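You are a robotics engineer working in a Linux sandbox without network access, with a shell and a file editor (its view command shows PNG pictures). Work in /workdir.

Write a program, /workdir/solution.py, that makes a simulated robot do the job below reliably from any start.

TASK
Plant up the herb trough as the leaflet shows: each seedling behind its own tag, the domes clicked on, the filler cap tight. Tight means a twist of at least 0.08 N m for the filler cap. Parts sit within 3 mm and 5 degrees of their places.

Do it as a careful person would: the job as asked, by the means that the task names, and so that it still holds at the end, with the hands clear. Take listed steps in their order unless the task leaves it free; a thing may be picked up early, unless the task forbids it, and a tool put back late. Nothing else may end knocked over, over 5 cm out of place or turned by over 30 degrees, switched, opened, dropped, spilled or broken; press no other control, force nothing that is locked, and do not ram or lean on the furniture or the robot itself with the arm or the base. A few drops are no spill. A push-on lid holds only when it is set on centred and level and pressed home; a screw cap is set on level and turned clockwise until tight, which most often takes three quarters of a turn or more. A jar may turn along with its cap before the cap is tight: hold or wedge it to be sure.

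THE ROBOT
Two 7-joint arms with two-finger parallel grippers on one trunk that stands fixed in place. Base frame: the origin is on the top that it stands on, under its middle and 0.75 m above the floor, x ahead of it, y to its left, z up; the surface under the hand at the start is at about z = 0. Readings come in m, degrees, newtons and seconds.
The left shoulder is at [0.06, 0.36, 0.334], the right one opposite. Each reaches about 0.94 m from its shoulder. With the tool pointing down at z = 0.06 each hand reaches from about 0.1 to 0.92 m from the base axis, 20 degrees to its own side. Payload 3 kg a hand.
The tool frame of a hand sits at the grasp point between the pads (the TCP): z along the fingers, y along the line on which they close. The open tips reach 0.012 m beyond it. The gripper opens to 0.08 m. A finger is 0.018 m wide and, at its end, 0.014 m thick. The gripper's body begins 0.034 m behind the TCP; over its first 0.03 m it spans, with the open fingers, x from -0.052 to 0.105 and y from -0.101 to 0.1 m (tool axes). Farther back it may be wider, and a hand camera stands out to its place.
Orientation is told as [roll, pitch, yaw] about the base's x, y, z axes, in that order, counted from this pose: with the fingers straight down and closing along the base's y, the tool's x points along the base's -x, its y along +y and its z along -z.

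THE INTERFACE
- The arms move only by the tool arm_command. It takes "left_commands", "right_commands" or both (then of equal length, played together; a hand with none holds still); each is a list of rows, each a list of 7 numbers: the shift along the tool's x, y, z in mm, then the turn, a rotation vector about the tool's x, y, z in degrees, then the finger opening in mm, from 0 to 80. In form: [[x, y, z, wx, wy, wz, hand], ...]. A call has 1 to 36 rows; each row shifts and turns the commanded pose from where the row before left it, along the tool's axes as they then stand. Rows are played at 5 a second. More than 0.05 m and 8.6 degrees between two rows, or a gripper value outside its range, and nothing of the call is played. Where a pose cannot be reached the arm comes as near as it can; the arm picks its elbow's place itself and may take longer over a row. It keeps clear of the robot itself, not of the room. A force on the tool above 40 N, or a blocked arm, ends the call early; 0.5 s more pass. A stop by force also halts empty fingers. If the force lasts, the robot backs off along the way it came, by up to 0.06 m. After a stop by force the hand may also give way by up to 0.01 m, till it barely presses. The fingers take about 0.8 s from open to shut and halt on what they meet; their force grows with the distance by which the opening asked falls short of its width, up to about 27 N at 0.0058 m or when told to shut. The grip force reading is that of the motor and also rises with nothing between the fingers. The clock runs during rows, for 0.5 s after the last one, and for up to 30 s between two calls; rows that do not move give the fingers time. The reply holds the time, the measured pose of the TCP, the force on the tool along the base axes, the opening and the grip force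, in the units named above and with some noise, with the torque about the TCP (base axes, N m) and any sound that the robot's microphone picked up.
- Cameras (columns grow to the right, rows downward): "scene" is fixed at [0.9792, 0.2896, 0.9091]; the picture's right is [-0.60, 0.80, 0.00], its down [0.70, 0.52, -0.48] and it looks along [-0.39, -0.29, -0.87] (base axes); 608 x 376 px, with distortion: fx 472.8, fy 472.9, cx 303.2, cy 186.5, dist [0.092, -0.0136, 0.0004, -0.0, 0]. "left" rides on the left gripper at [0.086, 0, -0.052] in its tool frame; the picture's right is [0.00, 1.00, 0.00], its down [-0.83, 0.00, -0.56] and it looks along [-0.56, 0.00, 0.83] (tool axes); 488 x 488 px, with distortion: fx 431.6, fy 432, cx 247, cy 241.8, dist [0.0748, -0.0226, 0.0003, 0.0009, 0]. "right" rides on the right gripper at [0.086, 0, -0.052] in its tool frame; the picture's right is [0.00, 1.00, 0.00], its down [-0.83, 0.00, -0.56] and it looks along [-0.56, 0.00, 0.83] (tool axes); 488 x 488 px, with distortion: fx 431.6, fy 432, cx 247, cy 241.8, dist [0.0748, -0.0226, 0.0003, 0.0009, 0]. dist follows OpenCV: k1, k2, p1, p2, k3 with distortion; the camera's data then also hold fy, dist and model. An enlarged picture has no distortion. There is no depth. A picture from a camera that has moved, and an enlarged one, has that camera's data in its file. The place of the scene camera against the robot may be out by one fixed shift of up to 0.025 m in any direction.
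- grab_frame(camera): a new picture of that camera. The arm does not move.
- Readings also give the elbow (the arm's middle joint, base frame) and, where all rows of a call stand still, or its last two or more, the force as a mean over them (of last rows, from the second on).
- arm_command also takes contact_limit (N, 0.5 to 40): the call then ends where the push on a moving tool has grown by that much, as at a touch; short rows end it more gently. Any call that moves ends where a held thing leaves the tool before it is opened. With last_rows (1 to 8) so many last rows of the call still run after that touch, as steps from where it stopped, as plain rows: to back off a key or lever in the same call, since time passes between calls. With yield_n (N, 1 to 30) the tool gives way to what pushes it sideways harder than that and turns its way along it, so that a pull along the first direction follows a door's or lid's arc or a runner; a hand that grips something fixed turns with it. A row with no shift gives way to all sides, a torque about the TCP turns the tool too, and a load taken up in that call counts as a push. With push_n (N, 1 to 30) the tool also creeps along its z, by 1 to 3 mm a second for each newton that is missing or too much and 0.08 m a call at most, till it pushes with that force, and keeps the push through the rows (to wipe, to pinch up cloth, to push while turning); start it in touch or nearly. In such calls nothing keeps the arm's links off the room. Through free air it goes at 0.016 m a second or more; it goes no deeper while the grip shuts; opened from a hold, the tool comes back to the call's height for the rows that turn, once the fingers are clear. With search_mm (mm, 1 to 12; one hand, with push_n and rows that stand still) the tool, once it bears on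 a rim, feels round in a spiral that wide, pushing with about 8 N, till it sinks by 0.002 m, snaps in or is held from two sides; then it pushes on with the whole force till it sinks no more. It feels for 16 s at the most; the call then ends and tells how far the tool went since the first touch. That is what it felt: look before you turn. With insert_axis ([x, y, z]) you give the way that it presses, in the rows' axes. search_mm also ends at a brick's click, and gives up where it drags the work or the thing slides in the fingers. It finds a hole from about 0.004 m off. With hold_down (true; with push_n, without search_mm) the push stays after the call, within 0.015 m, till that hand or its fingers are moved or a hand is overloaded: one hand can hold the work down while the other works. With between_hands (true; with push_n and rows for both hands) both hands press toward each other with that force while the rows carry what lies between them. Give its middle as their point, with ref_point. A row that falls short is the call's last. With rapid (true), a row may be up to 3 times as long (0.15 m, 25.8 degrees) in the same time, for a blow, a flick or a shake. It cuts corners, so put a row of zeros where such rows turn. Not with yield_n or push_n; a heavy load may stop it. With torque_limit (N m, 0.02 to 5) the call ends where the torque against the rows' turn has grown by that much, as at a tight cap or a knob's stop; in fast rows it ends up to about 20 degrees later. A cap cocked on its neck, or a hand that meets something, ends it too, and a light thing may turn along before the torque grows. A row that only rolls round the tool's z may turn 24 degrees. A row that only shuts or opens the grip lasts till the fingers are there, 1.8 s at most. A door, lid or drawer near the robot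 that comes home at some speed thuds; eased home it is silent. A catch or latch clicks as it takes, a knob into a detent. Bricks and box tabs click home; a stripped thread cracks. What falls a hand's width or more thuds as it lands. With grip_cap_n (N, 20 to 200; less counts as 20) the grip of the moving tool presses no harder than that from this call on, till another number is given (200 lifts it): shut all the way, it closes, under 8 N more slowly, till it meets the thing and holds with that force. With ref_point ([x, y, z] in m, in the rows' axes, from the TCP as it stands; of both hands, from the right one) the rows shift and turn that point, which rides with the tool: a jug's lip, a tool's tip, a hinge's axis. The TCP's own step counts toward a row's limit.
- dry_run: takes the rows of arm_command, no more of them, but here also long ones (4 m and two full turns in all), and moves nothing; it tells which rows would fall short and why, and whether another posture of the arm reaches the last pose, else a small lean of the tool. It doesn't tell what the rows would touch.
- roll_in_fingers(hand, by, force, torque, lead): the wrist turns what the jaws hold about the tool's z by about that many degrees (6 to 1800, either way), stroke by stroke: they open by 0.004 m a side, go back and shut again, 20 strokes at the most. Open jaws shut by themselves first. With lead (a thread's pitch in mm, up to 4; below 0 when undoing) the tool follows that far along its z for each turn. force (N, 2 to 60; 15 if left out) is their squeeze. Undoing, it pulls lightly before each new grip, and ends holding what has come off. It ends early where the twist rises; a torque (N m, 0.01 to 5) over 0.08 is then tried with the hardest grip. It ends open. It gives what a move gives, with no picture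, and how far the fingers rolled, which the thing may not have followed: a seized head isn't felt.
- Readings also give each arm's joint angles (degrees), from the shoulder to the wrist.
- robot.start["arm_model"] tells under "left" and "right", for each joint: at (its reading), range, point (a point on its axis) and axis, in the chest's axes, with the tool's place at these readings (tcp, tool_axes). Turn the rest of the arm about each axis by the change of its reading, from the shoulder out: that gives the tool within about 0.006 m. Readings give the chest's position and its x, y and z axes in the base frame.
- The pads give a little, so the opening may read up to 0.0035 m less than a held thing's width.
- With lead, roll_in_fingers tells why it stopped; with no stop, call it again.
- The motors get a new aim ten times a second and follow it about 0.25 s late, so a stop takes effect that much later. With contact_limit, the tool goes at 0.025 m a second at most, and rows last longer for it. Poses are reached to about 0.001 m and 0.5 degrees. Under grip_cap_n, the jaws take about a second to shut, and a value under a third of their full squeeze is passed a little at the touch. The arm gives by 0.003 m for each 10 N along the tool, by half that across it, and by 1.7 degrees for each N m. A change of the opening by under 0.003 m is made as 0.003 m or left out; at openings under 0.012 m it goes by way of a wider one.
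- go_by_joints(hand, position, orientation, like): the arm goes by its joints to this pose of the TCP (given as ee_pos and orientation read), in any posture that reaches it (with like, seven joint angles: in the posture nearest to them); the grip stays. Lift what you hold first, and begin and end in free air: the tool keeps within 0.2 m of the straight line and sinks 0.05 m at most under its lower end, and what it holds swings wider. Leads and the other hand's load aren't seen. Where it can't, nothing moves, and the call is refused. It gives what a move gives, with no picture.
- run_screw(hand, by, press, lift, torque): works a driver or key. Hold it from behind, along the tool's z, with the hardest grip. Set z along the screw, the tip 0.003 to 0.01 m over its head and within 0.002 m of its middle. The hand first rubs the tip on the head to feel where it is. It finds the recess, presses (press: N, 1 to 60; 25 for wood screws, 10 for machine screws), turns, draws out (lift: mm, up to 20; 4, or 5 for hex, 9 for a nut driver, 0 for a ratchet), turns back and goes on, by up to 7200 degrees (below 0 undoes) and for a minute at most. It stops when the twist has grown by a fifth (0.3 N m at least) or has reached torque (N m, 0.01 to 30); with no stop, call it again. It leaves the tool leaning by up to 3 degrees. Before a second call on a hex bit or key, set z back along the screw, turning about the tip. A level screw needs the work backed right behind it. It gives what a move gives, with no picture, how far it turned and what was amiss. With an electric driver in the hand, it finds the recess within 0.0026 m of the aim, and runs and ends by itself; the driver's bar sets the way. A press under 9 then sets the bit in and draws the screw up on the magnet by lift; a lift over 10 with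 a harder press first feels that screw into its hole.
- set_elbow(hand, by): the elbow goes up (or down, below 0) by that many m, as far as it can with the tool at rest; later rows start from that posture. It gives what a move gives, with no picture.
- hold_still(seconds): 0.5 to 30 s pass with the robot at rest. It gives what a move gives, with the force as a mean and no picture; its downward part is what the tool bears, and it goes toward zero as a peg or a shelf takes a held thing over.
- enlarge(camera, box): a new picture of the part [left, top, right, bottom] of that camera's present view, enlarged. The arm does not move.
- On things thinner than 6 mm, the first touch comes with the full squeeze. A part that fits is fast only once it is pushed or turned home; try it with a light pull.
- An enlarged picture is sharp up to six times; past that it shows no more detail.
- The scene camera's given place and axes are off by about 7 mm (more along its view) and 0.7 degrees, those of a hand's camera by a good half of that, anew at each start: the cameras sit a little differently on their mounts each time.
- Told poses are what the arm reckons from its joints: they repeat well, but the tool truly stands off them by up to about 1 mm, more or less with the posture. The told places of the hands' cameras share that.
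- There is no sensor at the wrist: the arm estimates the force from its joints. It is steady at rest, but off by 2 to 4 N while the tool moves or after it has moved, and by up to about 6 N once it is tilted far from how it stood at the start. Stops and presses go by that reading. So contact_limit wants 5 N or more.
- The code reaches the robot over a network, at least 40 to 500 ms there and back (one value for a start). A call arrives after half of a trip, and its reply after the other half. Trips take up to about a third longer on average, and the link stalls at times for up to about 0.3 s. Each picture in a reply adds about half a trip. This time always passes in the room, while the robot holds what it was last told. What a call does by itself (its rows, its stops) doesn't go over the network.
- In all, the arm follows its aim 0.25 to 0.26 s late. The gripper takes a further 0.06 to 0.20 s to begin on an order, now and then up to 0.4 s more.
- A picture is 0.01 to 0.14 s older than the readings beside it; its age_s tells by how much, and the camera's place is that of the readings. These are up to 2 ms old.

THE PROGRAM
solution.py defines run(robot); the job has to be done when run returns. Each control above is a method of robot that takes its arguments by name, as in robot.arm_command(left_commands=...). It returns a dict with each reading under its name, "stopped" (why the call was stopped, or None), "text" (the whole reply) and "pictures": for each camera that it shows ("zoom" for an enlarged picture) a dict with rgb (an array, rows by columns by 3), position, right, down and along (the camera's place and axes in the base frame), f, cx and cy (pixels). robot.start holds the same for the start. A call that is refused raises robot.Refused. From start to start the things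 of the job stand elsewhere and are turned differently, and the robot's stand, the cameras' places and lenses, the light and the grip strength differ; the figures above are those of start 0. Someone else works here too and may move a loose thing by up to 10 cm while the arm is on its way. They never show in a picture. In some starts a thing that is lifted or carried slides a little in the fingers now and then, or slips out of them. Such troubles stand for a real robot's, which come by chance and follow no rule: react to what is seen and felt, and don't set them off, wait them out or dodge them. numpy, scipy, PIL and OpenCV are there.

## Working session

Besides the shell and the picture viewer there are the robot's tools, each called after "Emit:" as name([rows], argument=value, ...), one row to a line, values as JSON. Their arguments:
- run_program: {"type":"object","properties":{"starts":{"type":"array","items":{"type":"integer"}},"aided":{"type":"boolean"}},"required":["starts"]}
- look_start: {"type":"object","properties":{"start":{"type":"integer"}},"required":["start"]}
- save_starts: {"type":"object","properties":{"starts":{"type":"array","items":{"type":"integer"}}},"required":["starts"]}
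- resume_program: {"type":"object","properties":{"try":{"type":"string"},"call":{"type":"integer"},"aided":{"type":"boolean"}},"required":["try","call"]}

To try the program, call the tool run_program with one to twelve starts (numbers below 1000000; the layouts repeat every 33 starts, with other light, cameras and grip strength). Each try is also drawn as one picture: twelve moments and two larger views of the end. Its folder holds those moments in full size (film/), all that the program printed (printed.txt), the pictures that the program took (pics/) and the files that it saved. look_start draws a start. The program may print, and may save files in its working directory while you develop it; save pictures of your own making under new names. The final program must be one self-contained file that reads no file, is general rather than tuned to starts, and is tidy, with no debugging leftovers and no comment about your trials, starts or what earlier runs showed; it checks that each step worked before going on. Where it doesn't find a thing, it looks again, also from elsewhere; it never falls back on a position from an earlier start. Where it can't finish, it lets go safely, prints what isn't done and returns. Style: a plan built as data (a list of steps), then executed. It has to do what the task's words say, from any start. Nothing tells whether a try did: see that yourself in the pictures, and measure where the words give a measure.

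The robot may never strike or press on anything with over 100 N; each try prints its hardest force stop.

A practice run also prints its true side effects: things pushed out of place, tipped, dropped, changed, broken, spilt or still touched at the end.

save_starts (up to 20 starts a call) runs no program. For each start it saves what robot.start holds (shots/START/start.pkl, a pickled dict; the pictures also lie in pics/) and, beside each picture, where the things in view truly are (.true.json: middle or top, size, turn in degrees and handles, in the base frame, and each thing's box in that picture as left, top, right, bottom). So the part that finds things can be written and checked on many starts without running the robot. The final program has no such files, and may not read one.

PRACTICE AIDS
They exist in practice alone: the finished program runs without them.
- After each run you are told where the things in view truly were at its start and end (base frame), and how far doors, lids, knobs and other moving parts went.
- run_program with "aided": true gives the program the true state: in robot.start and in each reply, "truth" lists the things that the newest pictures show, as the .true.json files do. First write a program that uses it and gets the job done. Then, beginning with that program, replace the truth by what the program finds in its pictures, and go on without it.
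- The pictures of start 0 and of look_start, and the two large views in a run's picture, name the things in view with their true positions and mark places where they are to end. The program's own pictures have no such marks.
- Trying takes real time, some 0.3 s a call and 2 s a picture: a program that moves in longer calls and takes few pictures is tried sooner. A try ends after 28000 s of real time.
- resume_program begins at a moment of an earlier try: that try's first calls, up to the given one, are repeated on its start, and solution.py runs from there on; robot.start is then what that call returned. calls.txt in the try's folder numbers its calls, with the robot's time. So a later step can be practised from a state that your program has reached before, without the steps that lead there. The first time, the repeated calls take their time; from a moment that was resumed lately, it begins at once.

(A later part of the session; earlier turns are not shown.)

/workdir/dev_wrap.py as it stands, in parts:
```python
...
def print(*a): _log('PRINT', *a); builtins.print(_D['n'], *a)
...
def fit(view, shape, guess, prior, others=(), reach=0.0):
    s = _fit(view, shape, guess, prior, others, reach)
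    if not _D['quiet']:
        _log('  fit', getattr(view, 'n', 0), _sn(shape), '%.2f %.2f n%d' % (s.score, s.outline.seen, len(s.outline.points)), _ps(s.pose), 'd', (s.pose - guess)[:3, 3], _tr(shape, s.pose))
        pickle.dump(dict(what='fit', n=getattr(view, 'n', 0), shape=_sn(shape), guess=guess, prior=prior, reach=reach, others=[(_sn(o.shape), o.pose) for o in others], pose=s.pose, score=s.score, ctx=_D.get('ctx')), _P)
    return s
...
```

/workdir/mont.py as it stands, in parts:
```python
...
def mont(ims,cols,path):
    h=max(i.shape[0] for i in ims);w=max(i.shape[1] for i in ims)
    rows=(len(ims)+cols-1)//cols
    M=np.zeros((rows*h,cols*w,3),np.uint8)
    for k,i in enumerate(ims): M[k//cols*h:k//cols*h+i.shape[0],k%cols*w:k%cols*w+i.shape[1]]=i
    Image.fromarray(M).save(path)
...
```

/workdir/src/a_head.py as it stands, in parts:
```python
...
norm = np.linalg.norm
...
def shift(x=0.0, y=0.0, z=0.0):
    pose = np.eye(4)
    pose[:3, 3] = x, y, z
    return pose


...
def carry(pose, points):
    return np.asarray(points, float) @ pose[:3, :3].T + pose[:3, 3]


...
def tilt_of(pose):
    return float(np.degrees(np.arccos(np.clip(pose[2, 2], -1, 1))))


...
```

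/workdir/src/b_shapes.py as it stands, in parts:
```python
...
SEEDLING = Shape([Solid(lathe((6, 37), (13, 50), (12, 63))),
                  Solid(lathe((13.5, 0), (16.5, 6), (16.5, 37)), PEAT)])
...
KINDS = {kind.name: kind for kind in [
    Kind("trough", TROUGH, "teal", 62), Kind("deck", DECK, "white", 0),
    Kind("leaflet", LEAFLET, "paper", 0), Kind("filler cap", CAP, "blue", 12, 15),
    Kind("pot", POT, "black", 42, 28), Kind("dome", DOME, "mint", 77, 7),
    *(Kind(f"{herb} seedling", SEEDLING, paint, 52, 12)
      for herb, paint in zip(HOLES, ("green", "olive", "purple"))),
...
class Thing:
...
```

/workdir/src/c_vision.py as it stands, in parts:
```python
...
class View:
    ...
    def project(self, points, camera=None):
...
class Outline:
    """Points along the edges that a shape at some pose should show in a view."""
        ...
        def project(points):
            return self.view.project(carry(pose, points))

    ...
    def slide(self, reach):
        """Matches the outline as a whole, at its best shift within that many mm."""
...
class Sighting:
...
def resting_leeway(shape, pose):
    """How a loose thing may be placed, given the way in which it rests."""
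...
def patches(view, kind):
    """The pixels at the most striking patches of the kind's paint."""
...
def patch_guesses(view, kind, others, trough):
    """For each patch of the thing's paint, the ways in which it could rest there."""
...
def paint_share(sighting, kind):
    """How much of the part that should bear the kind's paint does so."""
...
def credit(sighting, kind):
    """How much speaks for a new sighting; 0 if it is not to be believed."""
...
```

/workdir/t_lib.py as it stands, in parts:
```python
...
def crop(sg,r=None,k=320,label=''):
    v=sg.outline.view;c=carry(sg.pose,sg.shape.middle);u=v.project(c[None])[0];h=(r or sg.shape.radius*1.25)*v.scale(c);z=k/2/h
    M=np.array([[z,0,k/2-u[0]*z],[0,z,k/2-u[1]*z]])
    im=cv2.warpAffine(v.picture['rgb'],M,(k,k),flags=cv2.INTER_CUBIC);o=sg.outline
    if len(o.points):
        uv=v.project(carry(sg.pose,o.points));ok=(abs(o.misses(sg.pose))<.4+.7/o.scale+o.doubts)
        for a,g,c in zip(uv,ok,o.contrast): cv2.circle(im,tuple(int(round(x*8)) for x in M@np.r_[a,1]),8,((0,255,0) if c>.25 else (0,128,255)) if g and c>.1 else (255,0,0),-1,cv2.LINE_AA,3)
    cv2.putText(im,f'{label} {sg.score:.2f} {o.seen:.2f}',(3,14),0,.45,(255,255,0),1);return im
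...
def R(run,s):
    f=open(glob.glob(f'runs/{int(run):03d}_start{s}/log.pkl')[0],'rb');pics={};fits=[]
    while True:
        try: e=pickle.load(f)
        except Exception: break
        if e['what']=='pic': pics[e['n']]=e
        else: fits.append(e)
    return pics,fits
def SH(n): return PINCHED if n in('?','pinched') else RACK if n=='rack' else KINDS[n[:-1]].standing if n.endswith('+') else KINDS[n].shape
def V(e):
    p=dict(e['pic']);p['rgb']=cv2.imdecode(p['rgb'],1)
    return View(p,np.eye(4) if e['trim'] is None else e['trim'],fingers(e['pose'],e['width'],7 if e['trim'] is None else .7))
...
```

```bash
cd /workdir && sed -n 341,640p src/e_job.py
```

```text
    def better_rests(self, thing, handling):
        """Lists of poses on free spots: standing ones, then lying ones that are easy to pick from."""
        def ease(pose):
            hold = handling.passing
            tools = [hold.tool(spin, hold.leans[0]) for spin in hold.spins or level_spins(pose)]
            return max(merit for arm in self.arms
                       for merit, _ in self.approaches(arm, thing, pose, tools, hold.openings[0]))

        shape, spots = thing.shape, self.scene.free_spots(thing)
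        if spots and not thing.kind.standing:
            yield spots
        if spots and tilt_of(thing.pose) > 45:
            lying = shape.laid(shape.fallen @ shift(*-shape.middle), 0)
            yield sorted((spot @ turn(z=yaw) @ lying for spot in spots[:3] for yaw in ALL_ROUND[::2]),
                         key=ease)[-14:]

    def make_room(self, thing):
        """Moves a thing that can't be taken as it rests, or else the nearest one in its way."""
        near = [other for other in self.scene.known() if other.state == "loose" and other.kind.patch
                and other.shape is not other.kind.standing and apart(other.pose, thing.pose) < 140]
        for mover in sorted(near, key=lambda other: apart(other.pose, thing.pose)):
            handling = next(step.handling for step in PLAN if step.part == mover.kind.name)
            for targets, hold in itertools.product(self.better_rests(mover, handling),
                                                   handling.shifting):
                with suppress(OutOfReach):
                    grip, target = self.choose(mover, hold, targets)
                    self.pick(grip)
                    return self.set_down(grip.arm, target)
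        self.shunned.clear()
        raise OutOfReach(f"the {thing.kind.name} is out of reach")

    def fetch(self, thing, step):
        """Gets the thing into a hand, ready to be set in; gives the arm and the seated pose."""
        handling = step.handling
        for _ in range(4):
            with suppress(OutOfReach):
                grip, target = self.choose(thing, handling.fitting, [self.seat(step)])
                self.pick(grip)
                return grip.arm, target
            if handling.passing and tilt_of(thing.pose) > 45:
                with suppress(OutOfReach):
                    grip, _ = self.choose(thing, handling.passing)
                    self.pick(grip)
                    arm = self.hand_over(grip.arm, handling.fitting)
                    return arm, self.best_turn(arm, self.seat(step))
            self.make_room(thing)
            self.locate(thing)
        raise OutOfReach(f"the {thing.kind.name} is out of reach")

    # ---- fitting a part

    def pots_at(self, pose):
        return [pot for pot in self.scene.known()
                if pot.shape is POT and pot.state == "seated" and apart(pot.pose, pose) < 10]

    def seat(self, step):
        """The pose in which the step's part belongs; seedlings and domes go by their pot."""
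        if step.part == "deck":
            return self.scene.trough.pose @ shift(*step.seat)
        pose = self.scene.deck.pose @ shift(*step.seat)
        for pot in self.pots_at(pose):
            pose[:2, 3] = carry(pot.pose, [0, 0, 48])[:2]
        return pose

    def aim(self, arm, step, spin):
        """Looks at the held part and at its seat, and gives the tool pose that would seat it."""
        view, scene = arm.look(), self.scene
        self.sight_load(arm, view)
        if arm.load is not scene.deck:
            self.sight_deck(view)
        for pot in self.pots_at(self.seat(step)):
            sighting = fit(view, POT, pot.pose, leeway((1, 1, 0.1), 0.1),
                           scene.known(pot, scene.trough))
            if sighting.score > 0.6 and sighting.outline.seen > 0.25:
                pot.pose = sighting.pose
        return self.seat(step) @ turn(z=spin) @ inv(arm.grasp)

    def set_in(self, arm, step, spin):
        depth, play = step.handling.depth, step.handling.play
        self.travel(arm, shift(z=depth + 25) @ self.seat(step) @ turn(z=spin) @ inv(arm.grasp))
        for _ in range(4):
            goal = self.aim(arm, step, spin)
            over = shift(z=depth + 5) @ goal
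            off = (over @ arm.grasp - arm.load.pose)[:3, 3]
            if norm(off[:2]) < play and norm(off) < 3 and swing_between(over, arm.pose) < 1.2:
                break
            arm.move(over)
        step.handling.fasten(self, arm, goal)

    def rest_in(self, arm, goal):
        """Lowers a part until it rests in its seat."""
        if not arm.lower(shift(z=7) @ goal, 3.0, 7):
            arm.lower(shift(z=-1.5) @ goal, 1.0, 6)
        for reach in (2.5, 4.0):
            if arm.pose[2, 3] - goal[2, 3] > 2.2:
                arm.jiggle(reach, reach / 3, 6)
        self.expect_at(arm, goal, 3.0)

    def plant(self, arm, goal):
        """Lowers a seedling onto the floor of its pot without pressing it."""
        arm.lower(shift(z=0.5) @ goal, 2.5, 6)
        self.expect_at(arm, goal, 8.0)

    def push_in(self, arm, goal):
        """Pushes a tag's stem down its socket, feeling for the slot if it meets the rim."""
        if arm.lower(shift(z=11) @ goal, 0.8, 6):
            arm.play([arm.pose] * 3, push_n=10, search_mm=4)
        self.expect_at(arm, goal, 15.0)
        arm.lower(at_height(arm.pose, goal[2, 3] - 5), 1.2, 14)
        self.expect_at(arm, goal, 8.0)

    def click_on(self, arm, goal):
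        """Presses a dome onto its pot, giving way sideways, until it is heard to snap."""
        arm.lower(shift(z=14) @ goal, 4.0, 7)
        self.expect_at(arm, goal, 18.0)
        for press in (lambda: arm.lower(shift(z=-3) @ goal, 1.0, 6),
                      lambda: arm.play([arm.pose] * 8, push_n=30, yield_n=2),
                      lambda: arm.lower(shift(z=-25) @ arm.pose, 1.0, 34)):
            press()
            if "snap" in arm.text:
                arm.play([shift(z=GIVE * max(arm.force[2], 0.0)) @ arm.pose] * 2)
                return
            self.expect_at(arm, goal, 7.0)
        raise Stuck("the dome did not snap on")

    def screw_on(self, arm, goal):
        """Sets the cap on the neck and turns it until the twist shows that it is tight."""
        arm.lower(shift(z=3) @ goal, 0.8, 6)
        self.expect_at(arm, goal, 7.5)
        arm.read(self.robot.roll_in_fingers(hand=arm.side, by=900, torque=0.14, lead=3))
        arm.opening = arm.width
        if "torque asked" not in arm.stopped:
            raise Trouble("the cap did not come tight")

    @staticmethod
    def expect_at(arm, goal, within):
        if arm.pose[2, 3] - goal[2, 3] > within:
            raise Stuck(f"the {arm.load.kind.name} did not go down into its seat")

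    def sits(self, view, thing, step):
        """Whether the picture shows the part in its seat."""
        scene = self.scene
        if thing is scene.deck:
            sighting = fit_afresh(view, DECK, self.seat(step), leeway(4, 2), (), reach=8)
        else:
            self.sight_deck(view)
            sighting = fit(view, thing.shape, self.seat(step), leeway((1, 1, 0.5), 1.5),
                           scene.known(thing, scene.trough))
        level = at_height(upright(sighting.pose), self.seat(step)[2, 3])
        raised = abs(carry(sighting.pose - level, thing.shape.corners)[:, 2]).max()
        if sighting.score < 0.45 or raised > 2.8 or paint_share(sighting, thing.kind) < 0.06:
            return False
        thing.pose, thing.state = level, "seated"
        return True

    def check_seated(self, arm, thing, step):
        if not (self.sits(arm.look(), thing, step)
                or self.sits(self.view_from_above(thing.pose, 300), thing, step)):
            raise Trouble(f"the {thing.kind.name} does not sit in its place")

    def fit_part(self, step):
        """One attempt at a step."""
        scene = self.scene
        spare = [thing for thing in scene.things
                 if thing.kind.name == step.part and thing.state == "loose"]
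        thing = min(spare, key=self.bother)
        if thing is scene.deck:
            self.locate(thing)
        for arm in self.arms:
            if arm.trim is None and (thing is not scene.deck or arm is self.nearest_arm(thing.pose)):
                self.calibrate(arm)
        if thing is scene.deck:
            self.locate_trough()
        else:
            self.locate(thing)
        arm, target = self.fetch(thing, step)
        spin = yaw_of(inv(self.seat(step)) @ target)
        for tries_left in (2, 1, 0):
            try:
                self.set_in(self.call_on(arm), step, spin)
                break
            except Stuck as trouble:
                if not tries_left:
                    raise
                print(f"{step.part}: {trouble}")
                arm.move(shift(z=step.handling.depth + 10) @ arm.pose)
                if isinstance(trouble, Strayed):
                    self.locate_trough()
        self.let_go(arm, 130 if thing is scene.deck else 60)
        self.check_seated(arm, thing, step)

    def bother(self, thing):
        """Ranks like parts: first one that is on the trough, then standing ones, near ones first."""
        if thing.pose is None or thing is self.scene.deck:
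            return np.inf
        return (apart(thing.pose, self.scene.deck.pose) + 1000 * (tilt_of(thing.pose) > 45)
                - 2000 * aloft(thing.shape, thing.pose))

    def recover(self):
        """After trouble: gets the hands up and clear, and puts back what is held."""
        for arm in sorted(self.arms, key=lambda arm: bool(arm.load)):
            with suppress(*self.troubles):
                if arm.pose[2, 3] < 300:
                    arm.move(shift(z=50) @ arm.pose if arm.load else arm.pose @ shift(z=-50))
            with suppress(Trouble):
                if arm.load:
                    self.sight_load(arm, arm.look())
            if arm.load:
                self.set_down(arm, arm.origin)

    def carry_out(self, step):
        self.shunned.clear()
        for attempt in range(ATTEMPTS):
            try:
                if attempt:
                    self.recover()
                    self.locate_trough()
                self.fit_part(step)
                return True
            except self.troubles as trouble:
                print(f"{step.part}: {trouble}")
        with suppress(*self.troubles):
            self.recover()
        return False

    def withdraw(self):
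        self.call_on(None)


def level_spins(pose):
    """The tool's yaws on a round thing; on a fallen one the fingers have to close level."""
    if abs(tilt_of(pose) - 90) > 45:
        return ALL_ROUND
    return heading(pose[2, :2]) + np.array([0, 180])


def settled(sighting, last, hold):
    """A measured pose, without the slight tilt and the spin that a round thing can't show."""
    pose = sighting.pose
    if not hold.spins:
        pose = pose @ turn(z=yaw_of(inv(pose) @ last))
    return upright(pose) if tilt_of(pose) < 5 and sighting.shape is not DECK else pose


# ---------------------------------------------------------------- the plan

def both_ways(*angles):
    return tuple(sorted({way * angle for angle in angles for way in (1, -1)}))


DECKS = Handling(Job.rest_in, 6, 0.8, Hold((15, HOLE_Y, 3), (30, 24), (2, 8), spins=(90, -90)))
CAPS = Handling(
    Job.screw_on, 9.2, 0.8, Hold((0, 0, 5.5), (39, 46), (25, 32)),
    [Hold((0, 0, 8), (39, 39), (25, 32), both_ways(0, 20, 40)),
     Hold((0, 0, 11), (39, 39), (25, 32)), Hold((0, 0, -1), (39, 39), (25, 32), both_ways(90))],
    Hold((0, 0, 0), (39, 39), (25, 32), (-110, -130)))
POTS = Handling(
    Job.rest_in, 38.5, 1.5, Hold((0, 0, 45.5), (66, 58), (44, 52.5), both_ways(0, 15, 30)),
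    [Hold((0, 0, 45.5), (62, 58), (44, 52.5), both_ways(0, 15, 30, 45)),
     Hold((0, 0, 10), (54, 50), (31, 42), both_ways(60, 75, 90))],
    Hold((0, 0, 9), (54, 50), (31, 42), (-90, -105)))
SEEDLINGS = Handling(
    Job.plant, 26.5, 1.2, Hold((0, 0, 28.5), (48, 41), (24, 33)),
    [Hold((0, 0, 28.5), (42, 41), (24, 33), both_ways(0, 20, 40)),
     Hold((0, 0, 8), (46, 41), (24, 33), both_ways(60, 75, 90, 110))],
    Hold((0, 0, 8), (46, 41), (24, 33), (-105, -125)))
TAGS = Handling(
    Job.push_in, 17, 0.7, Hold((0, 0, 24), (20, 12), (0.7, 4.2), spins=(0, 180)),
    [Hold((0, 0, 19), (52, 50), (35, 43), (-90, 90), (90, -90), bite=3),
     Hold((0, 0, -3), (20, 20), (4.5, 10), (-90, 90), (90, -90), bite=3)],
    Hold((0, 0, -3), (20, 20), (4.5, 10), (-90,), (90, -90), bite=3))
DOMES = Handling(
    Job.click_on, 52, 0.9, Hold((0, 0, 71.5), (34, 30), (9.5, 16)),
    [Hold((0, 0, 72), (34, 34), (9.5, 16), both_ways(0, 25, 45, 55, 65, 75, 88, 100))],
    Hold((0, 0, 22), (70, 66), (48, 58), (-90, -105, -120)))

PLAN = [
    Step("deck", (0, 0, DECK_LEVEL), DECKS),
    Step("filler cap", (NECK_X, HOLE_Y, 1), CAPS),
    *(Step("pot", (x, HOLE_Y, -38.5), POTS) for x in HOLES.values()),
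    *(Step(f"{herb} seedling", (x, HOLE_Y, -12), SEEDLINGS) for herb, x in HOLES.items()),
    *(Step(f"{herb} tag", (x, SOCKET_Y, -9), TAGS) for herb, x in HOLES.items()),
    *(Step("dome", (x, HOLE_Y, 4), DOMES) for x in HOLES.values()),
]


def run(robot):
    job = Job(robot)
    job.survey(job.scene.things)
    left_over = list(itertools.dropwhile(job.carry_out, PLAN))
    job.withdraw()
    print("Not done: " + ", ".join(step.part for step in left_over) if left_over else "All done.")
```

```bash
cd /workdir && cat dev_wrap.py x_drop.py t_lib.py ed.py l3.py mv.py
```

```text
# ---- development wrapper
import pickle, time, traceback, builtins
np.set_printoptions(precision=1, suppress=True, linewidth=200)
_f = open('log.txt', 'w'); _D = dict(n=0, quiet=0, truth={}, t0=time.time(), t=0); _P = open('log.pkl', 'wb')
def _log(*a): _f.write(' '.join(map(str, a)) + '\n'); _f.flush()
def print(*a): _log('PRINT', *a); builtins.print(_D['n'], *a)
def _ps(p): return f'{p[:3,3]} y{yaw_of(p):.1f} l{lean_and_yaw(p)[0][:2]}'
class _Robot:
    def __init__(s, r): s.r = r; s.start = r.start; s.Refused = r.Refused
    def __getattr__(s, name):
        def call(**k):
            _D['n'] += 1
            try: r = getattr(s.r, name)(**k)
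            except Exception as e: _log('   ', _D['n'], name, 'REFUSED', e); raise
            side = k.get('hand') or k.get('camera') or ('left' if 'left_commands' in k else 'right')
            if name == 'dry_run': _log('   ', _D['n'], 'dry', r['text']); return r
            _D['t'] = r.get('time', _D['t'])
            if r.get('pictures'): _D['truth'] = r.get('truth') or []; _D['pic'] = _D['n']
            if name == 'arm_command' or name not in ('grab_frame', 'enlarge'):
                ex = [l for l in r['text'].split('\n') if not l.startswith(('left_', 'right_', 'time', 'chest')) and l.strip() and 'truth' not in l and 'joints allow' not in l]
                _log('   ', _D['n'], name[:4], side[0], len(k.get(side + '_commands', '')), {a: b for a, b in k.items() if 'commands' not in a} or '', np.array(r[side + '_ee_pos']) * 1000, np.array(r[side + '_orientation']), 'F', np.array(r[side + '_contact_force']), 'w%.1f g%.1f' % (r[side + '_grip_width'] * 1000, r[side + '_grip_force']), ' | '.join(ex)[:300])
            return r
        return call
_look = Arm.look
def _look2(arm, *a, **k):
    v = _look(arm, *a, **k); v.n = _D['n']
    pic = dict(v.picture); pic['rgb'] = cv2.imencode('.png', pic['rgb'])[1]
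    pickle.dump(dict(what='pic', n=v.n, side=arm.side, pic=pic, pose=arm.pose, width=arm.width, trim=arm.trim, truth=_D['truth'], things=[(t.kind.name, _sn(t.shape), t.pose, t.state) for t in _D['job'].scene.things]), _P); _P.flush()
    if arm.load: _log('  held', v.n, _tr(arm.load.shape, arm.load.pose))
    return v
Arm.look = _look2
def _sn(shape):
    for k in KINDS.values():
        if shape is k.shape: return k.name
        if shape is k.standing: return k.name + '+'
    return 'rack' if shape is RACK else 'pinched' if shape is PINCHED else '?'
def _tr(shape, pose):
    if shape is PINCHED: shape = SEEDLING
    word = _sn(shape).strip('+').split()[-1].replace('pot', 'wick')
    c = carry(pose, KINDS[_sn(shape).strip('+')].shape.middle) if _sn(shape) not in ('?', 'rack') else pose[:3, 3]
    q = [t for t in _D['truth'] if word in t['name'] and 'leaflet' not in t['name']]
    if not q: return ''
    t = min(q, key=lambda t: norm(c - np.array(t['centre']) * 1000))
    return f"ERR {c - np.array(t['centre']) * 1000} ty{t['yaw']:.0f} tt{t['tilt']}"
_fit = fit
def fit(view, shape, guess, prior, others=(), reach=0.0):
    s = _fit(view, shape, guess, prior, others, reach)
    if not _D['quiet']:
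        _log('  fit', getattr(view, 'n', 0), _sn(shape), '%.2f %.2f n%d' % (s.score, s.outline.seen, len(s.outline.points)), _ps(s.pose), 'd', (s.pose - guess)[:3, 3], _tr(shape, s.pose))
        pickle.dump(dict(what='fit', n=getattr(view, 'n', 0), shape=_sn(shape), guess=guess, prior=prior, reach=reach, others=[(_sn(o.shape), o.pose) for o in others], pose=s.pose, score=s.score, ctx=_D.get('ctx')), _P)
    return s
def _wrap(cls, name, quiet=False, after=None):
    f = getattr(cls, name)
    def g(self, *a, **k):
        _log('>', name, *[x.part + str(x.seat) if isinstance(x, Step) else x.kind.name if isinstance(x, Thing) else x.side if isinstance(x, Arm) else f'{x.arm.side} {x.thing.kind.name} at{x.hold.at[2]} lean{180 - tilt_of(x.grasp):.0f}' for x in a if isinstance(x, (Step, Thing, Arm, Grip))], 't%.0f r%.0f' % (_D['t'], time.time() - _D['t0']))
        _D['quiet'] += quiet; old = _D.get('ctx'); _D['ctx'] = name
        try: r = f(self, *a, **k)
        finally: _D['quiet'] -= quiet; _D['ctx'] = old
        if after: after(self, r)
        return r
    setattr(cls, name, g)
def _scene(sc, r):
    last = _D.setdefault('last', {})
    for t in sc.things:
        o = last.get(t)
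        if (o is None) != (t.pose is None) or (o is not None and t.state == 'loose' and norm(o - t.pose) > 12): _log('  scene', t.kind.name, None if t.pose is None else _ps(t.pose))
        last[t] = t.pose
    if sc.missing(): _log('  missing', [t.kind.name for t in sc.missing()])
_wrap(Scene, 'take_in', True, _scene)
_wrap(Job, 'calibrate', after=lambda j, r: _log('  trims', [None if a.trim is None else (a.trim[:3, 3], turn_of(a.trim).round(2).tolist()) for a in j.arms]))
for _n in ('fit_part', 'choose', 'pick', 'make_room', 'hand_over', 'set_down', 'set_in', 'check_seated', 'recover', 'sight_load', 'inspect', 'put_down'):
    if hasattr(Job, _n): _wrap(Job, _n)
_init = Job.__init__
def _init2(self, r): _D['job'] = self; _init(self, r)
Job.__init__ = _init2
_play = Arm.play
def _play2(arm, poses, **k):
    _play(arm, poses, **k)
    if 0: _log('  off', (arm.pose - poses[-1])[:3, 3], turn_of(arm.pose @ inv(poses[-1])))
Arm.play = _play2
import io
def _statics():
    d = {'k' + n: k for n, k in KINDS.items()}
    d.update({'s' + n: k.shape for n, k in KINDS.items()}); d.update({'t' + n: k.standing for n, k in KINDS.items() if k.standing}); d['rack'] = RACK
    return d
class _Pk(pickle.Pickler):
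    def persistent_id(s, o):
        if isinstance(o, (Kind, Shape)): return next(n for n, v in _statics().items() if v is o)
class _Up(pickle.Unpickler):
    def persistent_load(s, n): return _statics()[n]
_carry_out = Job.carry_out
def _save(job, step, name=None):
    i = [k for k, s in enumerate(PLAN) if s is step][0]
    st = dict(job.robot.start); st['pictures'] = {k: {a: b for a, b in p.items() if a != 'rgb'} for k, p in st['pictures'].items()}
    with open(f'state{name or i}.pkl', 'wb') as f:
        _Pk(f).dump(dict(i=i, n=_D['n'], drops=dict(_D.get('drops', {})), start=st, things=[vars(t) for t in job.scene.things], scene={k: v for k, v in vars(job.scene).items() if k not in ('things', 'trough', 'deck', 'leaflet')}, arms={s: {k: v for k, v in vars(a).items() if k not in ('robot', 'hold')} for s, a in enumerate(job.arms)}))
    return i
_fit_part = Job.fit_part
def _fit_part2(job, step): _save(job, step, f"c{_D['n']}"); _log('SAVE', f"c{_D['n']}"); return _fit_part(job, step)
Job.fit_part = _fit_part2
def _carry2(job, step):
    i = _save(job, step)
    _log('STEP', i, step.part, 'call', _D['n'], 't%.0f r%.0f' % (_D['t'], time.time() - _D['t0']))
    if i > _D.get('stop', 99): raise SystemError('dev stop')
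    return _carry_out(job, step)
Job.carry_out = _carry2
_run = run
def _resume(robot, blob):
    s = _Up(io.BytesIO(blob)).load(); robot.start = s['start']; _D['n'] = s['n']; _D['drops'] = s.get('drops', {}) if 'redrop' not in _D else _D['redrop']
    job = Job(robot)
    while len(job.scene.things) < len(s['things']): job.scene.things.append(Thing(None, None))
    for t, v in zip(job.scene.things, s['things']): vars(t).update(v)
    vars(job.scene).update(s['scene'])
    for k, v in s['arms'].items(): vars(job.arms[k]).update(v)
    if 'hook' in _D: return _D['hook'](job)
    print([st.part for st in itertools.dropwhile(job.carry_out, PLAN[s['i']:])]); job.withdraw()
def run(robot):
    try: _resume(_Robot(robot), _D['blob']) if 'blob' in _D else _run(_Robot(robot))
    except Exception: _log(traceback.format_exc()); builtins.print('CRASH', traceback.format_exc().splitlines()[-1][:150])

# forced drops: _D['drops'] = {step index: tip angle}, _D['only'] = steps to run
_set_in = Job.set_in
def _set_in2(job, arm, step, spin):
    i = [k for k, s in enumerate(PLAN) if s is step][0]
    rng = np.random.default_rng([i, _D.get('seed', 0), int(1e4 * job.robot.start['left_ee_pos'][0])])
    if i not in _D['drops'] or rng.random() > _D.get('p', 1): return _set_in(job, arm, step, spin)
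    tip = _D['drops'].pop(i); share = rng.uniform(*_D.get('share', (0.05, 0.85)))
    def move(*goals):
        route = arm.route(goals, 30.0, ease=True); arm.play(route[:1 + int(share * len(route))])
    arm.move = move
    try: job.travel(arm, shift(z=step.handling.depth + 25) @ job.seat(step) @ turn(z=spin) @ inv(arm.grasp))
    finally: del arm.move
    if tip: arm.move(shift(z=15) @ arm.pose @ turn(y=tip))
    o = arm.opening; arm.grip(min(80, arm.width + 20)); arm.grip(o)
    raise Trouble(f'DEV DROP {share:.2f}')
Job.set_in = _set_in2
_co = Job.carry_out
def _co2(job, step):
    i = [k for k, s in enumerate(PLAN) if s is step][0]
    if 'only' in _D and i not in _D['only']: return True
    return _co(job, step) or (i > 4 or i == 1) and (print('FAILED', i) or True)
Job.carry_out = _co2
ATTEMPTS = 4
import pickle,time,types
exec(''.join(open('src/'+f).read() for f in ('a_head.py','b_shapes.py','c_vision.py')))
from mont import mont
np.set_printoptions(precision=2,suppress=True,linewidth=170)
def L(s,r='011'): return pickle.load(open(f'runs/{r}_start{s}/log.pkl','rb'))
SS=(0,2,5,9,13,21,22,28)
def fingers(pose,width,m):
    out=[]
    for s in(-1,1):
        y=width/2
        pts=np.vstack([box((-9-m,9+m),(y-m,y+14+m),(12+m,)),box((-12-m,12+m),(y-m,y+25+m),(-22,-34))])*(1,s,1)
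        out.append(Solid(carry(pose,pts)))
    return out
def view_of(e,trim=None): return View(e['pic'],np.eye(4) if trim is None else trim,fingers(e['pose'],e['width'],8 if trim is None else 1.5))
def shape_of(n):
    if 'leaflet' in n: return None
    for k,s in (('trough',TROUGH),('deck',DECK),('cap',CAP),('wick',POT),('seedling',SEEDLING),('dome',DOME)):
        if k in n: return s
    if 'tag' in n: return KINDS[n].standing
def true_pose(t):
    s=shape_of(t['name']);c=np.array(t['centre'])*1000
    return shift(*c)@turn(z=t['yaw'])@shift(*-s.middle)
def draw(im,sg,k=1):
    o=sg.outline
    if not len(o.points): return
    uv=o.view.project(carry(sg.pose,o.points));ok=(abs(o.misses(sg.pose))<.4+.7/o.scale)&(o.contrast>.2)
    for a,g in zip(uv,ok): cv2.circle(im,tuple(int(round(((x+.5)*k-.5)*8)) for x in a),7,(0,255,0) if g else (255,0,0),-1,cv2.LINE_AA,3)
import json
from mont import load
def start_entries(s):
    st=load(s);out=[]
    for side in('left','right'):
        r,p,y=st[side+'_orientation'];pose=shift(*(1000*np.array(st[side+'_ee_pos'])))@turn(z=y)@turn(y=p)@turn(x=r)@DOWN
        out.append(dict(tag='start',side=side,pic=st['pictures'][side],pose=pose,width=80,truth=json.load(open(f'shots/{s}/pics/000_{side}.true.json'))['things']))
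    return out

def kind_of(n):
    if 'leaflet' in n: return 'leaflet'
    return {'herb trough':'trough','pot deck':'deck','wick pot':'pot','clear dome':'dome'}.get(n,n)
from tab import T
def crop(sg,r=None,k=320,label=''):
    v=sg.outline.view;c=carry(sg.pose,sg.shape.middle);u=v.project(c[None])[0];h=(r or sg.shape.radius*1.25)*v.scale(c);z=k/2/h
    M=np.array([[z,0,k/2-u[0]*z],[0,z,k/2-u[1]*z]])
    im=cv2.warpAffine(v.picture['rgb'],M,(k,k),flags=cv2.INTER_CUBIC);o=sg.outline
    if len(o.points):
        uv=v.project(carry(sg.pose,o.points));ok=(abs(o.misses(sg.pose))<.4+.7/o.scale+o.doubts)
        for a,g,c in zip(uv,ok,o.contrast): cv2.circle(im,tuple(int(round(x*8)) for x in M@np.r_[a,1]),8,((0,255,0) if c>.25 else (0,128,255)) if g and c>.1 else (255,0,0),-1,cv2.LINE_AA,3)
    cv2.putText(im,f'{label} {sg.score:.2f} {o.seen:.2f}',(3,14),0,.45,(255,255,0),1);return im
import glob
def R(run,s):
    f=open(glob.glob(f'runs/{int(run):03d}_start{s}/log.pkl')[0],'rb');pics={};fits=[]
    while True:
        try: e=pickle.load(f)
        except Exception: break
        if e['what']=='pic': pics[e['n']]=e
        else: fits.append(e)
    return pics,fits
def SH(n): return PINCHED if n in('?','pinched') else RACK if n=='rack' else KINDS[n[:-1]].standing if n.endswith('+') else KINDS[n].shape
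def V(e):
    p=dict(e['pic']);p['rgb']=cv2.imdecode(p['rgb'],1)
    return View(p,np.eye(4) if e['trim'] is None else e['trim'],fingers(e['pose'],e['width'],7 if e['trim'] is None else .7))
def OT(f): return [Thing(None,SH(n),p) for n,p in f['others']]
def refit(pics,f): return fit(V(pics[f['n']]),SH(f['shape']),f['guess'],f['prior'],OT(f),f['reach'])
def climb(mk,par,cases,steps=(.4,.2,.2,.1)):
    def val(p):
        sh=mk(**p);tot=0
        for v,g,pr,o in cases:
            s=fit(v,sh,g,pr,o);m=s.outline.misses(s.pose)
            tot+=np.mean(np.clip(s.outline.contrast/.3,0,1)*np.exp(-(m/(.3+s.outline.doubts/2))**2))
        return tot/len(cases)
    best=val(par);print(best)
    for st in steps:
        for k in par:
            for d in(st,-st):
                moved=False
                while True:
                    q={**par,k:round(par[k]+d,2)};b=val(q)
                    if b<=best+5e-4: break
                    par,best,moved=q,b,True
                if moved: break
        print(round(best,3),par)
    return mk(**par)
exec(open('src/d_arm.py').read()+open('src/e_job.py').read())
def held_test(run,s,quiet=False):
    pics,fits=R(run,s);seen=set();out=[];arm=None
    for f in fits:
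        if f['ctx']=='sight_load' and f['n'] not in seen:
            seen.add(f['n']);e=pics[f['n']];nm=[t for t in e['things'] if t[3]=='held'][0][0]
            if arm is None or arm.load.kind.name!=nm or f['n']-last>6: arm=types.SimpleNamespace(grasp=inv(e['pose'])@f['guess'],load=Thing(KINDS[nm],KINDS[nm].shape))
            arm.pose=e['pose'];arm.width=e['width'];last=f['n'];v=V(e)
            try: Job.sight_load(None,arm,v)
            except Trouble as t: out.append((f['n'],nm,None,0,None));continue
            c=carry(arm.load.pose,arm.load.shape.middle);q=[t for t in e['truth'] if kind_of(t['name'])==nm]
            err=min([c-np.array(t['centre'])*1000 for t in q],key=norm) if q else np.zeros(3)
            sg=fit(v,PINCHED if arm.load.shape is SEEDLING else arm.load.shape,arm.load.pose,leeway(.01,.01))
            out.append((f['n'],nm,err,sg.score,sg))
    return out
import io
def _statics():
    d = {'k' + n: k for n, k in KINDS.items()}
    d.update({'s' + n: k.shape for n, k in KINDS.items()}); d.update({'t' + n: k.standing for n, k in KINDS.items() if k.standing}); d['rack'] = RACK
    return d
class _Up(pickle.Unpickler):
    def persistent_load(s, n): return _statics()[n]
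def job_at(run,s,i,n=None):
    st=_Up(open(f'runs/{int(run):03d}_start{s}/state{i}.pkl','rb')).load()
    robot=types.SimpleNamespace(start=st['start'],Refused=KeyboardInterrupt,dry_run=lambda **k:{'text':''})
    job=Job(robot);job.call_on=lambda a:a
    while len(job.scene.things)<len(st['things']): job.scene.things.append(Thing(None,None))
    for t,v in zip(job.scene.things,st['things']): vars(t).update(v)
    vars(job.scene).update(st['scene'])
    for k,v in st['arms'].items(): vars(job.arms[{'left':0,'right':1}.get(k,k)]).update(v)
    if n:
        e=R(run,s)[0];e=e[min(k for k in e if k>=n)]
        for t,v in zip(job.scene.things,e['things']): t.shape,t.pose,t.state=SH(v[1]),v[2],v[3]
    return job
A,B,C,D,E=('/workdir/src/'+n for n in ('a_head.py','b_shapes.py','c_vision.py','d_arm.py','e_job.py'))
def sub(path, old, new, count=1):
    s=open(path).read()
    assert old in s, (path, old[:60])
    open(path,'w').write(s.replace(old,new,count))
def cut(path, a, b, new):
    s=open(path).read(); i=s.index(a); j=s.index(b,i) if b else len(s)
    open(path,'w').write(s[:i]+new+s[j:])
"""l3.py run start:a-b ... compact log"""
import re,sys
for a in sys.argv[2:]:
    s,r=a.split(':');lo,hi=map(int,r.split('-'));n=0;out=[];best={}
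    for l in open(f'runs/{int(sys.argv[1]):03d}_start{s}/log.txt'):
        m=re.match(r'    (\d+) |  (?:fit|held) (\d+)',l)
        if m: n=int(m[1] or m[2])
        if not lo<=n<=hi or l.startswith(('  held','> take','> sight','> choose','> fit_p')) or 'every row' in l: continue
        l=re.sub(r' +',' ',l.strip()).replace('[ ','[').replace(' ]',']')
        l=re.sub(r'stopped in row (\d+) \(\w+ hand\): the force on the tool changed by as much as was asked',r'TOUCH\1',l)
        l=re.sub(r'; the commanded pose.*|stops so far: \d+| g[\d.]+| ty-?\d+| n\d+| t\d+ r\d+|\(.*, .*\)','',l).replace("{'contact_limit': ",'{').replace('arm_ ','').replace('. ',' ').replace('.]',']')
        if l.startswith('fit'):
            m=re.match(r'fit (\d+ \D+) ([\d.]+)',l);k=m[1]
            if k in best:
                if float(m[2])>=best[k][0]: out[best[k][1]]=l;best[k][0]=float(m[2])
                continue
            best[k]=[float(m[2]),len(out)]
        out.append(l)
    print('==',a);print('\n'.join(x[:170] for x in out))
"""mv.py run start:a-b start:n,n ..."""
from t_lib import *
import sys,os
ims=[];k=float(os.environ.get('K',.75))
for a in sys.argv[2:]:
    s,ns=a.split(':');pics,fits=R(sys.argv[1],s)
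    ns=[n for part in ns.split(',') for n in pics if int(part.split('-')[0])<=n<=int(part.split('-')[-1])]
    for n in ns:
        im=cv2.resize(V(pics[n]).picture['rgb'],None,fx=k,fy=k,interpolation=cv2.INTER_AREA);best={}
        for f in fits:
            if f['n']==n and f['score']>=best.get(f['shape'],f)['score']: best[f['shape']]=f
        for f in best.values(): draw(im,refit(pics,f),k)
        cv2.putText(im,f"{s}/{n} "+' '.join(f"{a[-4:]}{f['score']:.2f}" for a,f in best.items()),(3,14),0,.5,(255,255,0),1);ims.append(im)
mont(ims,min(len(ims),int(1960/488/k)),'v/a.png')
```

```bash
cd /workdir && cat > t_ls.py <<'EOF'
from t_lib import *
pics,fits=R(31,10)
ims=[]
for n in [k for k in pics if 140<=k<=175]:
    e=pics[n];v=V(e);kind=KINDS['basil seedling']
    tr=[t for t in e['truth'] if t['name']=='basil seedling']
    if not tr: continue
    c=np.array(tr[0]['centre'])*1000
    others=[Thing(KINDS[a],SH(b),p,s) for a,b,p,s in e['things'] if p is not None and a!='basil seedling']
    u=v.project(c[None])[0]
    ps=patches(v,kind)
    print(n,c,tr[0]['tilt'],tr[0]['yaw'],u,[ (p.tolist()) for p in map(np.array,ps) if norm(p-u)<60],len(ps))
    best=[]
    for g in patch_guesses(v,kind,others,None):
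        g=[x for x in g if norm(carry(x[1],x[0].middle)-c)<60]
        if not g: continue
        pr=lambda guess: Outline(v,*guess,()).slide(9)
        for shape,pose in sorted(g,key=pr)[-3:]:
            pose=fit(v,shape,pose,resting_leeway(shape,pose),others,9).pose
            s=fit(v,shape,pose,resting_leeway(shape,pose),others)
            print('   ',round(s.score,2),round(s.outline.seen,2),round(paint_share(s,kind),3),credit(s,kind),tilt_of(s.pose),carry(s.pose,shape.middle)-c)
            best.append(s)
    s=max(best,key=score_of) if best else Sighting(SEEDLING,shift(*c)@shift(z=-30),Outline(v,SEEDLING,shift(*c)@shift(z=-30),()))
    ims.append(crop(s,r=60,label=str(n)))
mont(ims[:8],4,'v/a.png')
EOF
python t_ls.py
```

```text
141 [473. 263.  22.] 90 -112.0 [747.89 380.06] [] 0
144 [473. 263.  22.] 90 -112.0 [284.9   67.87] [[281, 93]] 2
    0.14 0.67 0.052 0.0 0.09750155191153555 [ 12.86 -13.61  15.03]
    1.0 0.58 0.154 0.0 89.17734301426313 [ 0.02 -0.44 -0.97]
    1.0 0.58 0.154 0.0 89.20277154941581 [ 0.03 -0.44 -0.96]
146 [473. 263.  22.] 90 -112.0 [278.54 112.11] [[276, 132]] 2
    0.18 0.69 0.034 0.0 0.10158566695223509 [  7.67 -12.75  13.84]
    0.87 0.68 0.037 0.0 81.92694994592786 [ 0.88 -0.8   3.32]
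    0.82 0.71 0.036 0.0 94.4649699432136 [ 0.48 -0.51  1.04]
148 [473. 263.  22.] 90 -112.0 [270.88 130.78] [[269, 147]] 1
    0.3 0.67 0.01 0.0 0.15523000686702298 [  9.27 -10.42  14.62]
    1.0 0.91 0.03 0.0 88.70399639628923 [ 1.5  -1.26  3.5 ]
    1.0 0.91 0.03 0.0 88.7128569375344 [ 1.51 -1.26  3.52]
151 [473. 263.  22.] 90 -112.0 [598.18 386.86] [] 2
153 [473. 263.  22.] 90 -112.0 [803.98 369.73] [] 3
155 [473. 263.  22.] 90 -112.0 [901.38  69.35] [] 0
158 [473. 263.  22.] 90 -112.0 [366.64 171.8 ] [] 1
160 [473. 263.  22.] 90 -112.0 [218.48 211.78] [] 1
163 [473. 263.  22.] 90 -112.0 [930.03 246.64] [] 0
165 [473. 263.  22.] 90 -112.0 [811.33 142.85] [] 0
167 [473. 263.  22.] 90 -112.0 [494.72 524.12] [] 3
169 [473. 263.  22.] 90 -112.0 [591.61 260.41] [] 0
172 [473. 263.  22.] 90 -112.0 [357.71  41.12] [[356, 63]] 2
    0.38 0.57 0.037 0.0 0.23193598434654028 [ 17.9  -15.69  14.31]
    1.0 0.46 0.04 0.0 82.97039356407002 [-0.71 -1.46  4.08]
    0.96 0.46 0.04 0.0 83.14447052877034 [-0.67 -1.41  3.84]
174 [473. 263.  22.] 90 -112.0 [187.51 119.68] [[182, 142]] 2
    0.25 1.0 0.037 0.0 0.437772300693727 [ 9.37 -4.12 13.78]
    0.82 1.0 0.042 0.0 80.36856581570817 [ 1.44 -0.27  4.13]
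    0.83 1.0 0.041 0.0 93.826478478914 [ 0.97 -0.75 -0.94]
```

View /workdir/v/a.png

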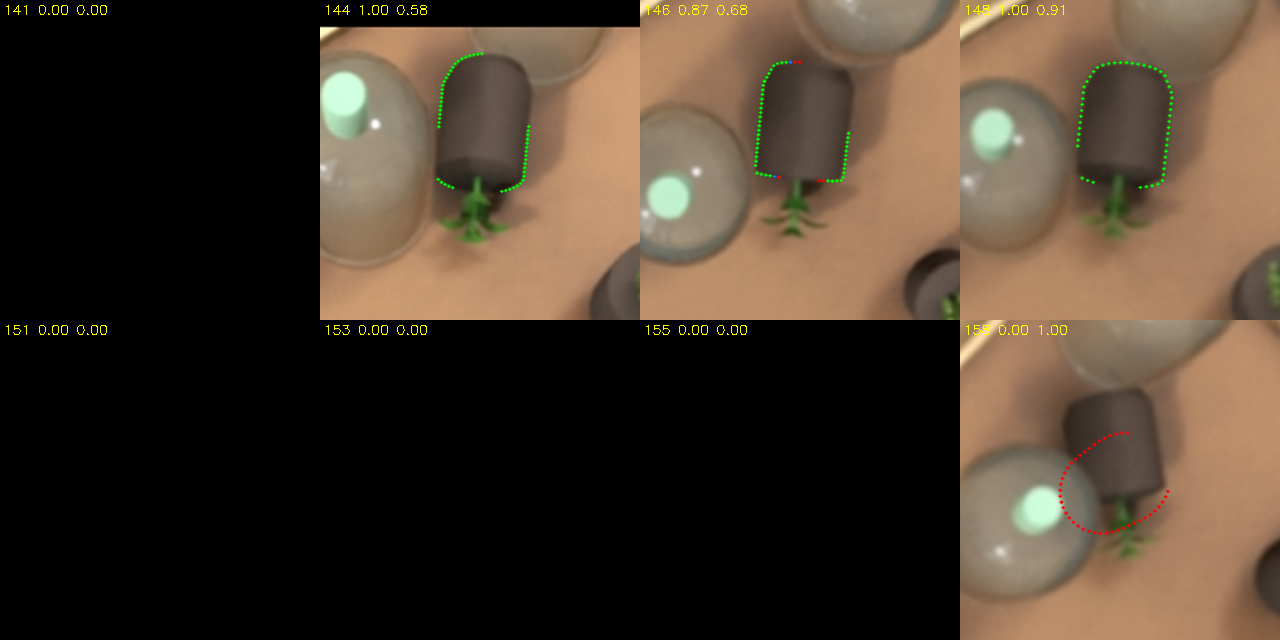

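```bash
cd /workdir && ls -t *.py | head -30 | tr '\n' ' '; echo; grep -h " roll " runs/025_start{2,7,10}/log.txt runs/030*/log.txt | cut -c1-420; grep -l take_in t_*.py
```

```text
t_ls.py solution.py t_lib.py dev_wrap.py e1.py x_drop.py t18.py t17.py t16.py x_grip.py l3.py t15.py t14.py t13.py x_press.py t12.py t11.py mv.py t10.py pv.py ed.py t9.py t8.py t7.py t6.py tune.py t5.py t4.py t3.py t2.py 
    92 roll r 0 {'hand': 'right', 'by': 900, 'torque': 0.14, 'lead': 3} [471.3  99.6  77.3] [ -0.1  -0.2 -26.9] F [ 1.  -0.4 -0.1] w45.6 g0.1 fingers rolled: 498.0 | strokes: 5 | stopped: the twist at the wrist rose to the torque asked for
    118 roll r 0 {'hand': 'right', 'by': 900, 'torque': 0.14, 'lead': 3} [472.6 110.5  77.1] [  0.2   0.5 -15.3] F [-0.3  1.4  0.9] w45.8 g0.0 fingers rolled: 502.0 | strokes: 5 | stopped: the twist at the wrist rose to the torque asked for
    82 roll r 0 {'hand': 'right', 'by': 900, 'torque': 0.14, 'lead': 3} [552.1  14.   76.5] [  0.3   0.3 -32. ] F [-0.5 -0.6  0.7] w44.8 g0.1 fingers rolled: 492.0 | strokes: 5 | stopped: the twist at the wrist rose to the torque asked for
```

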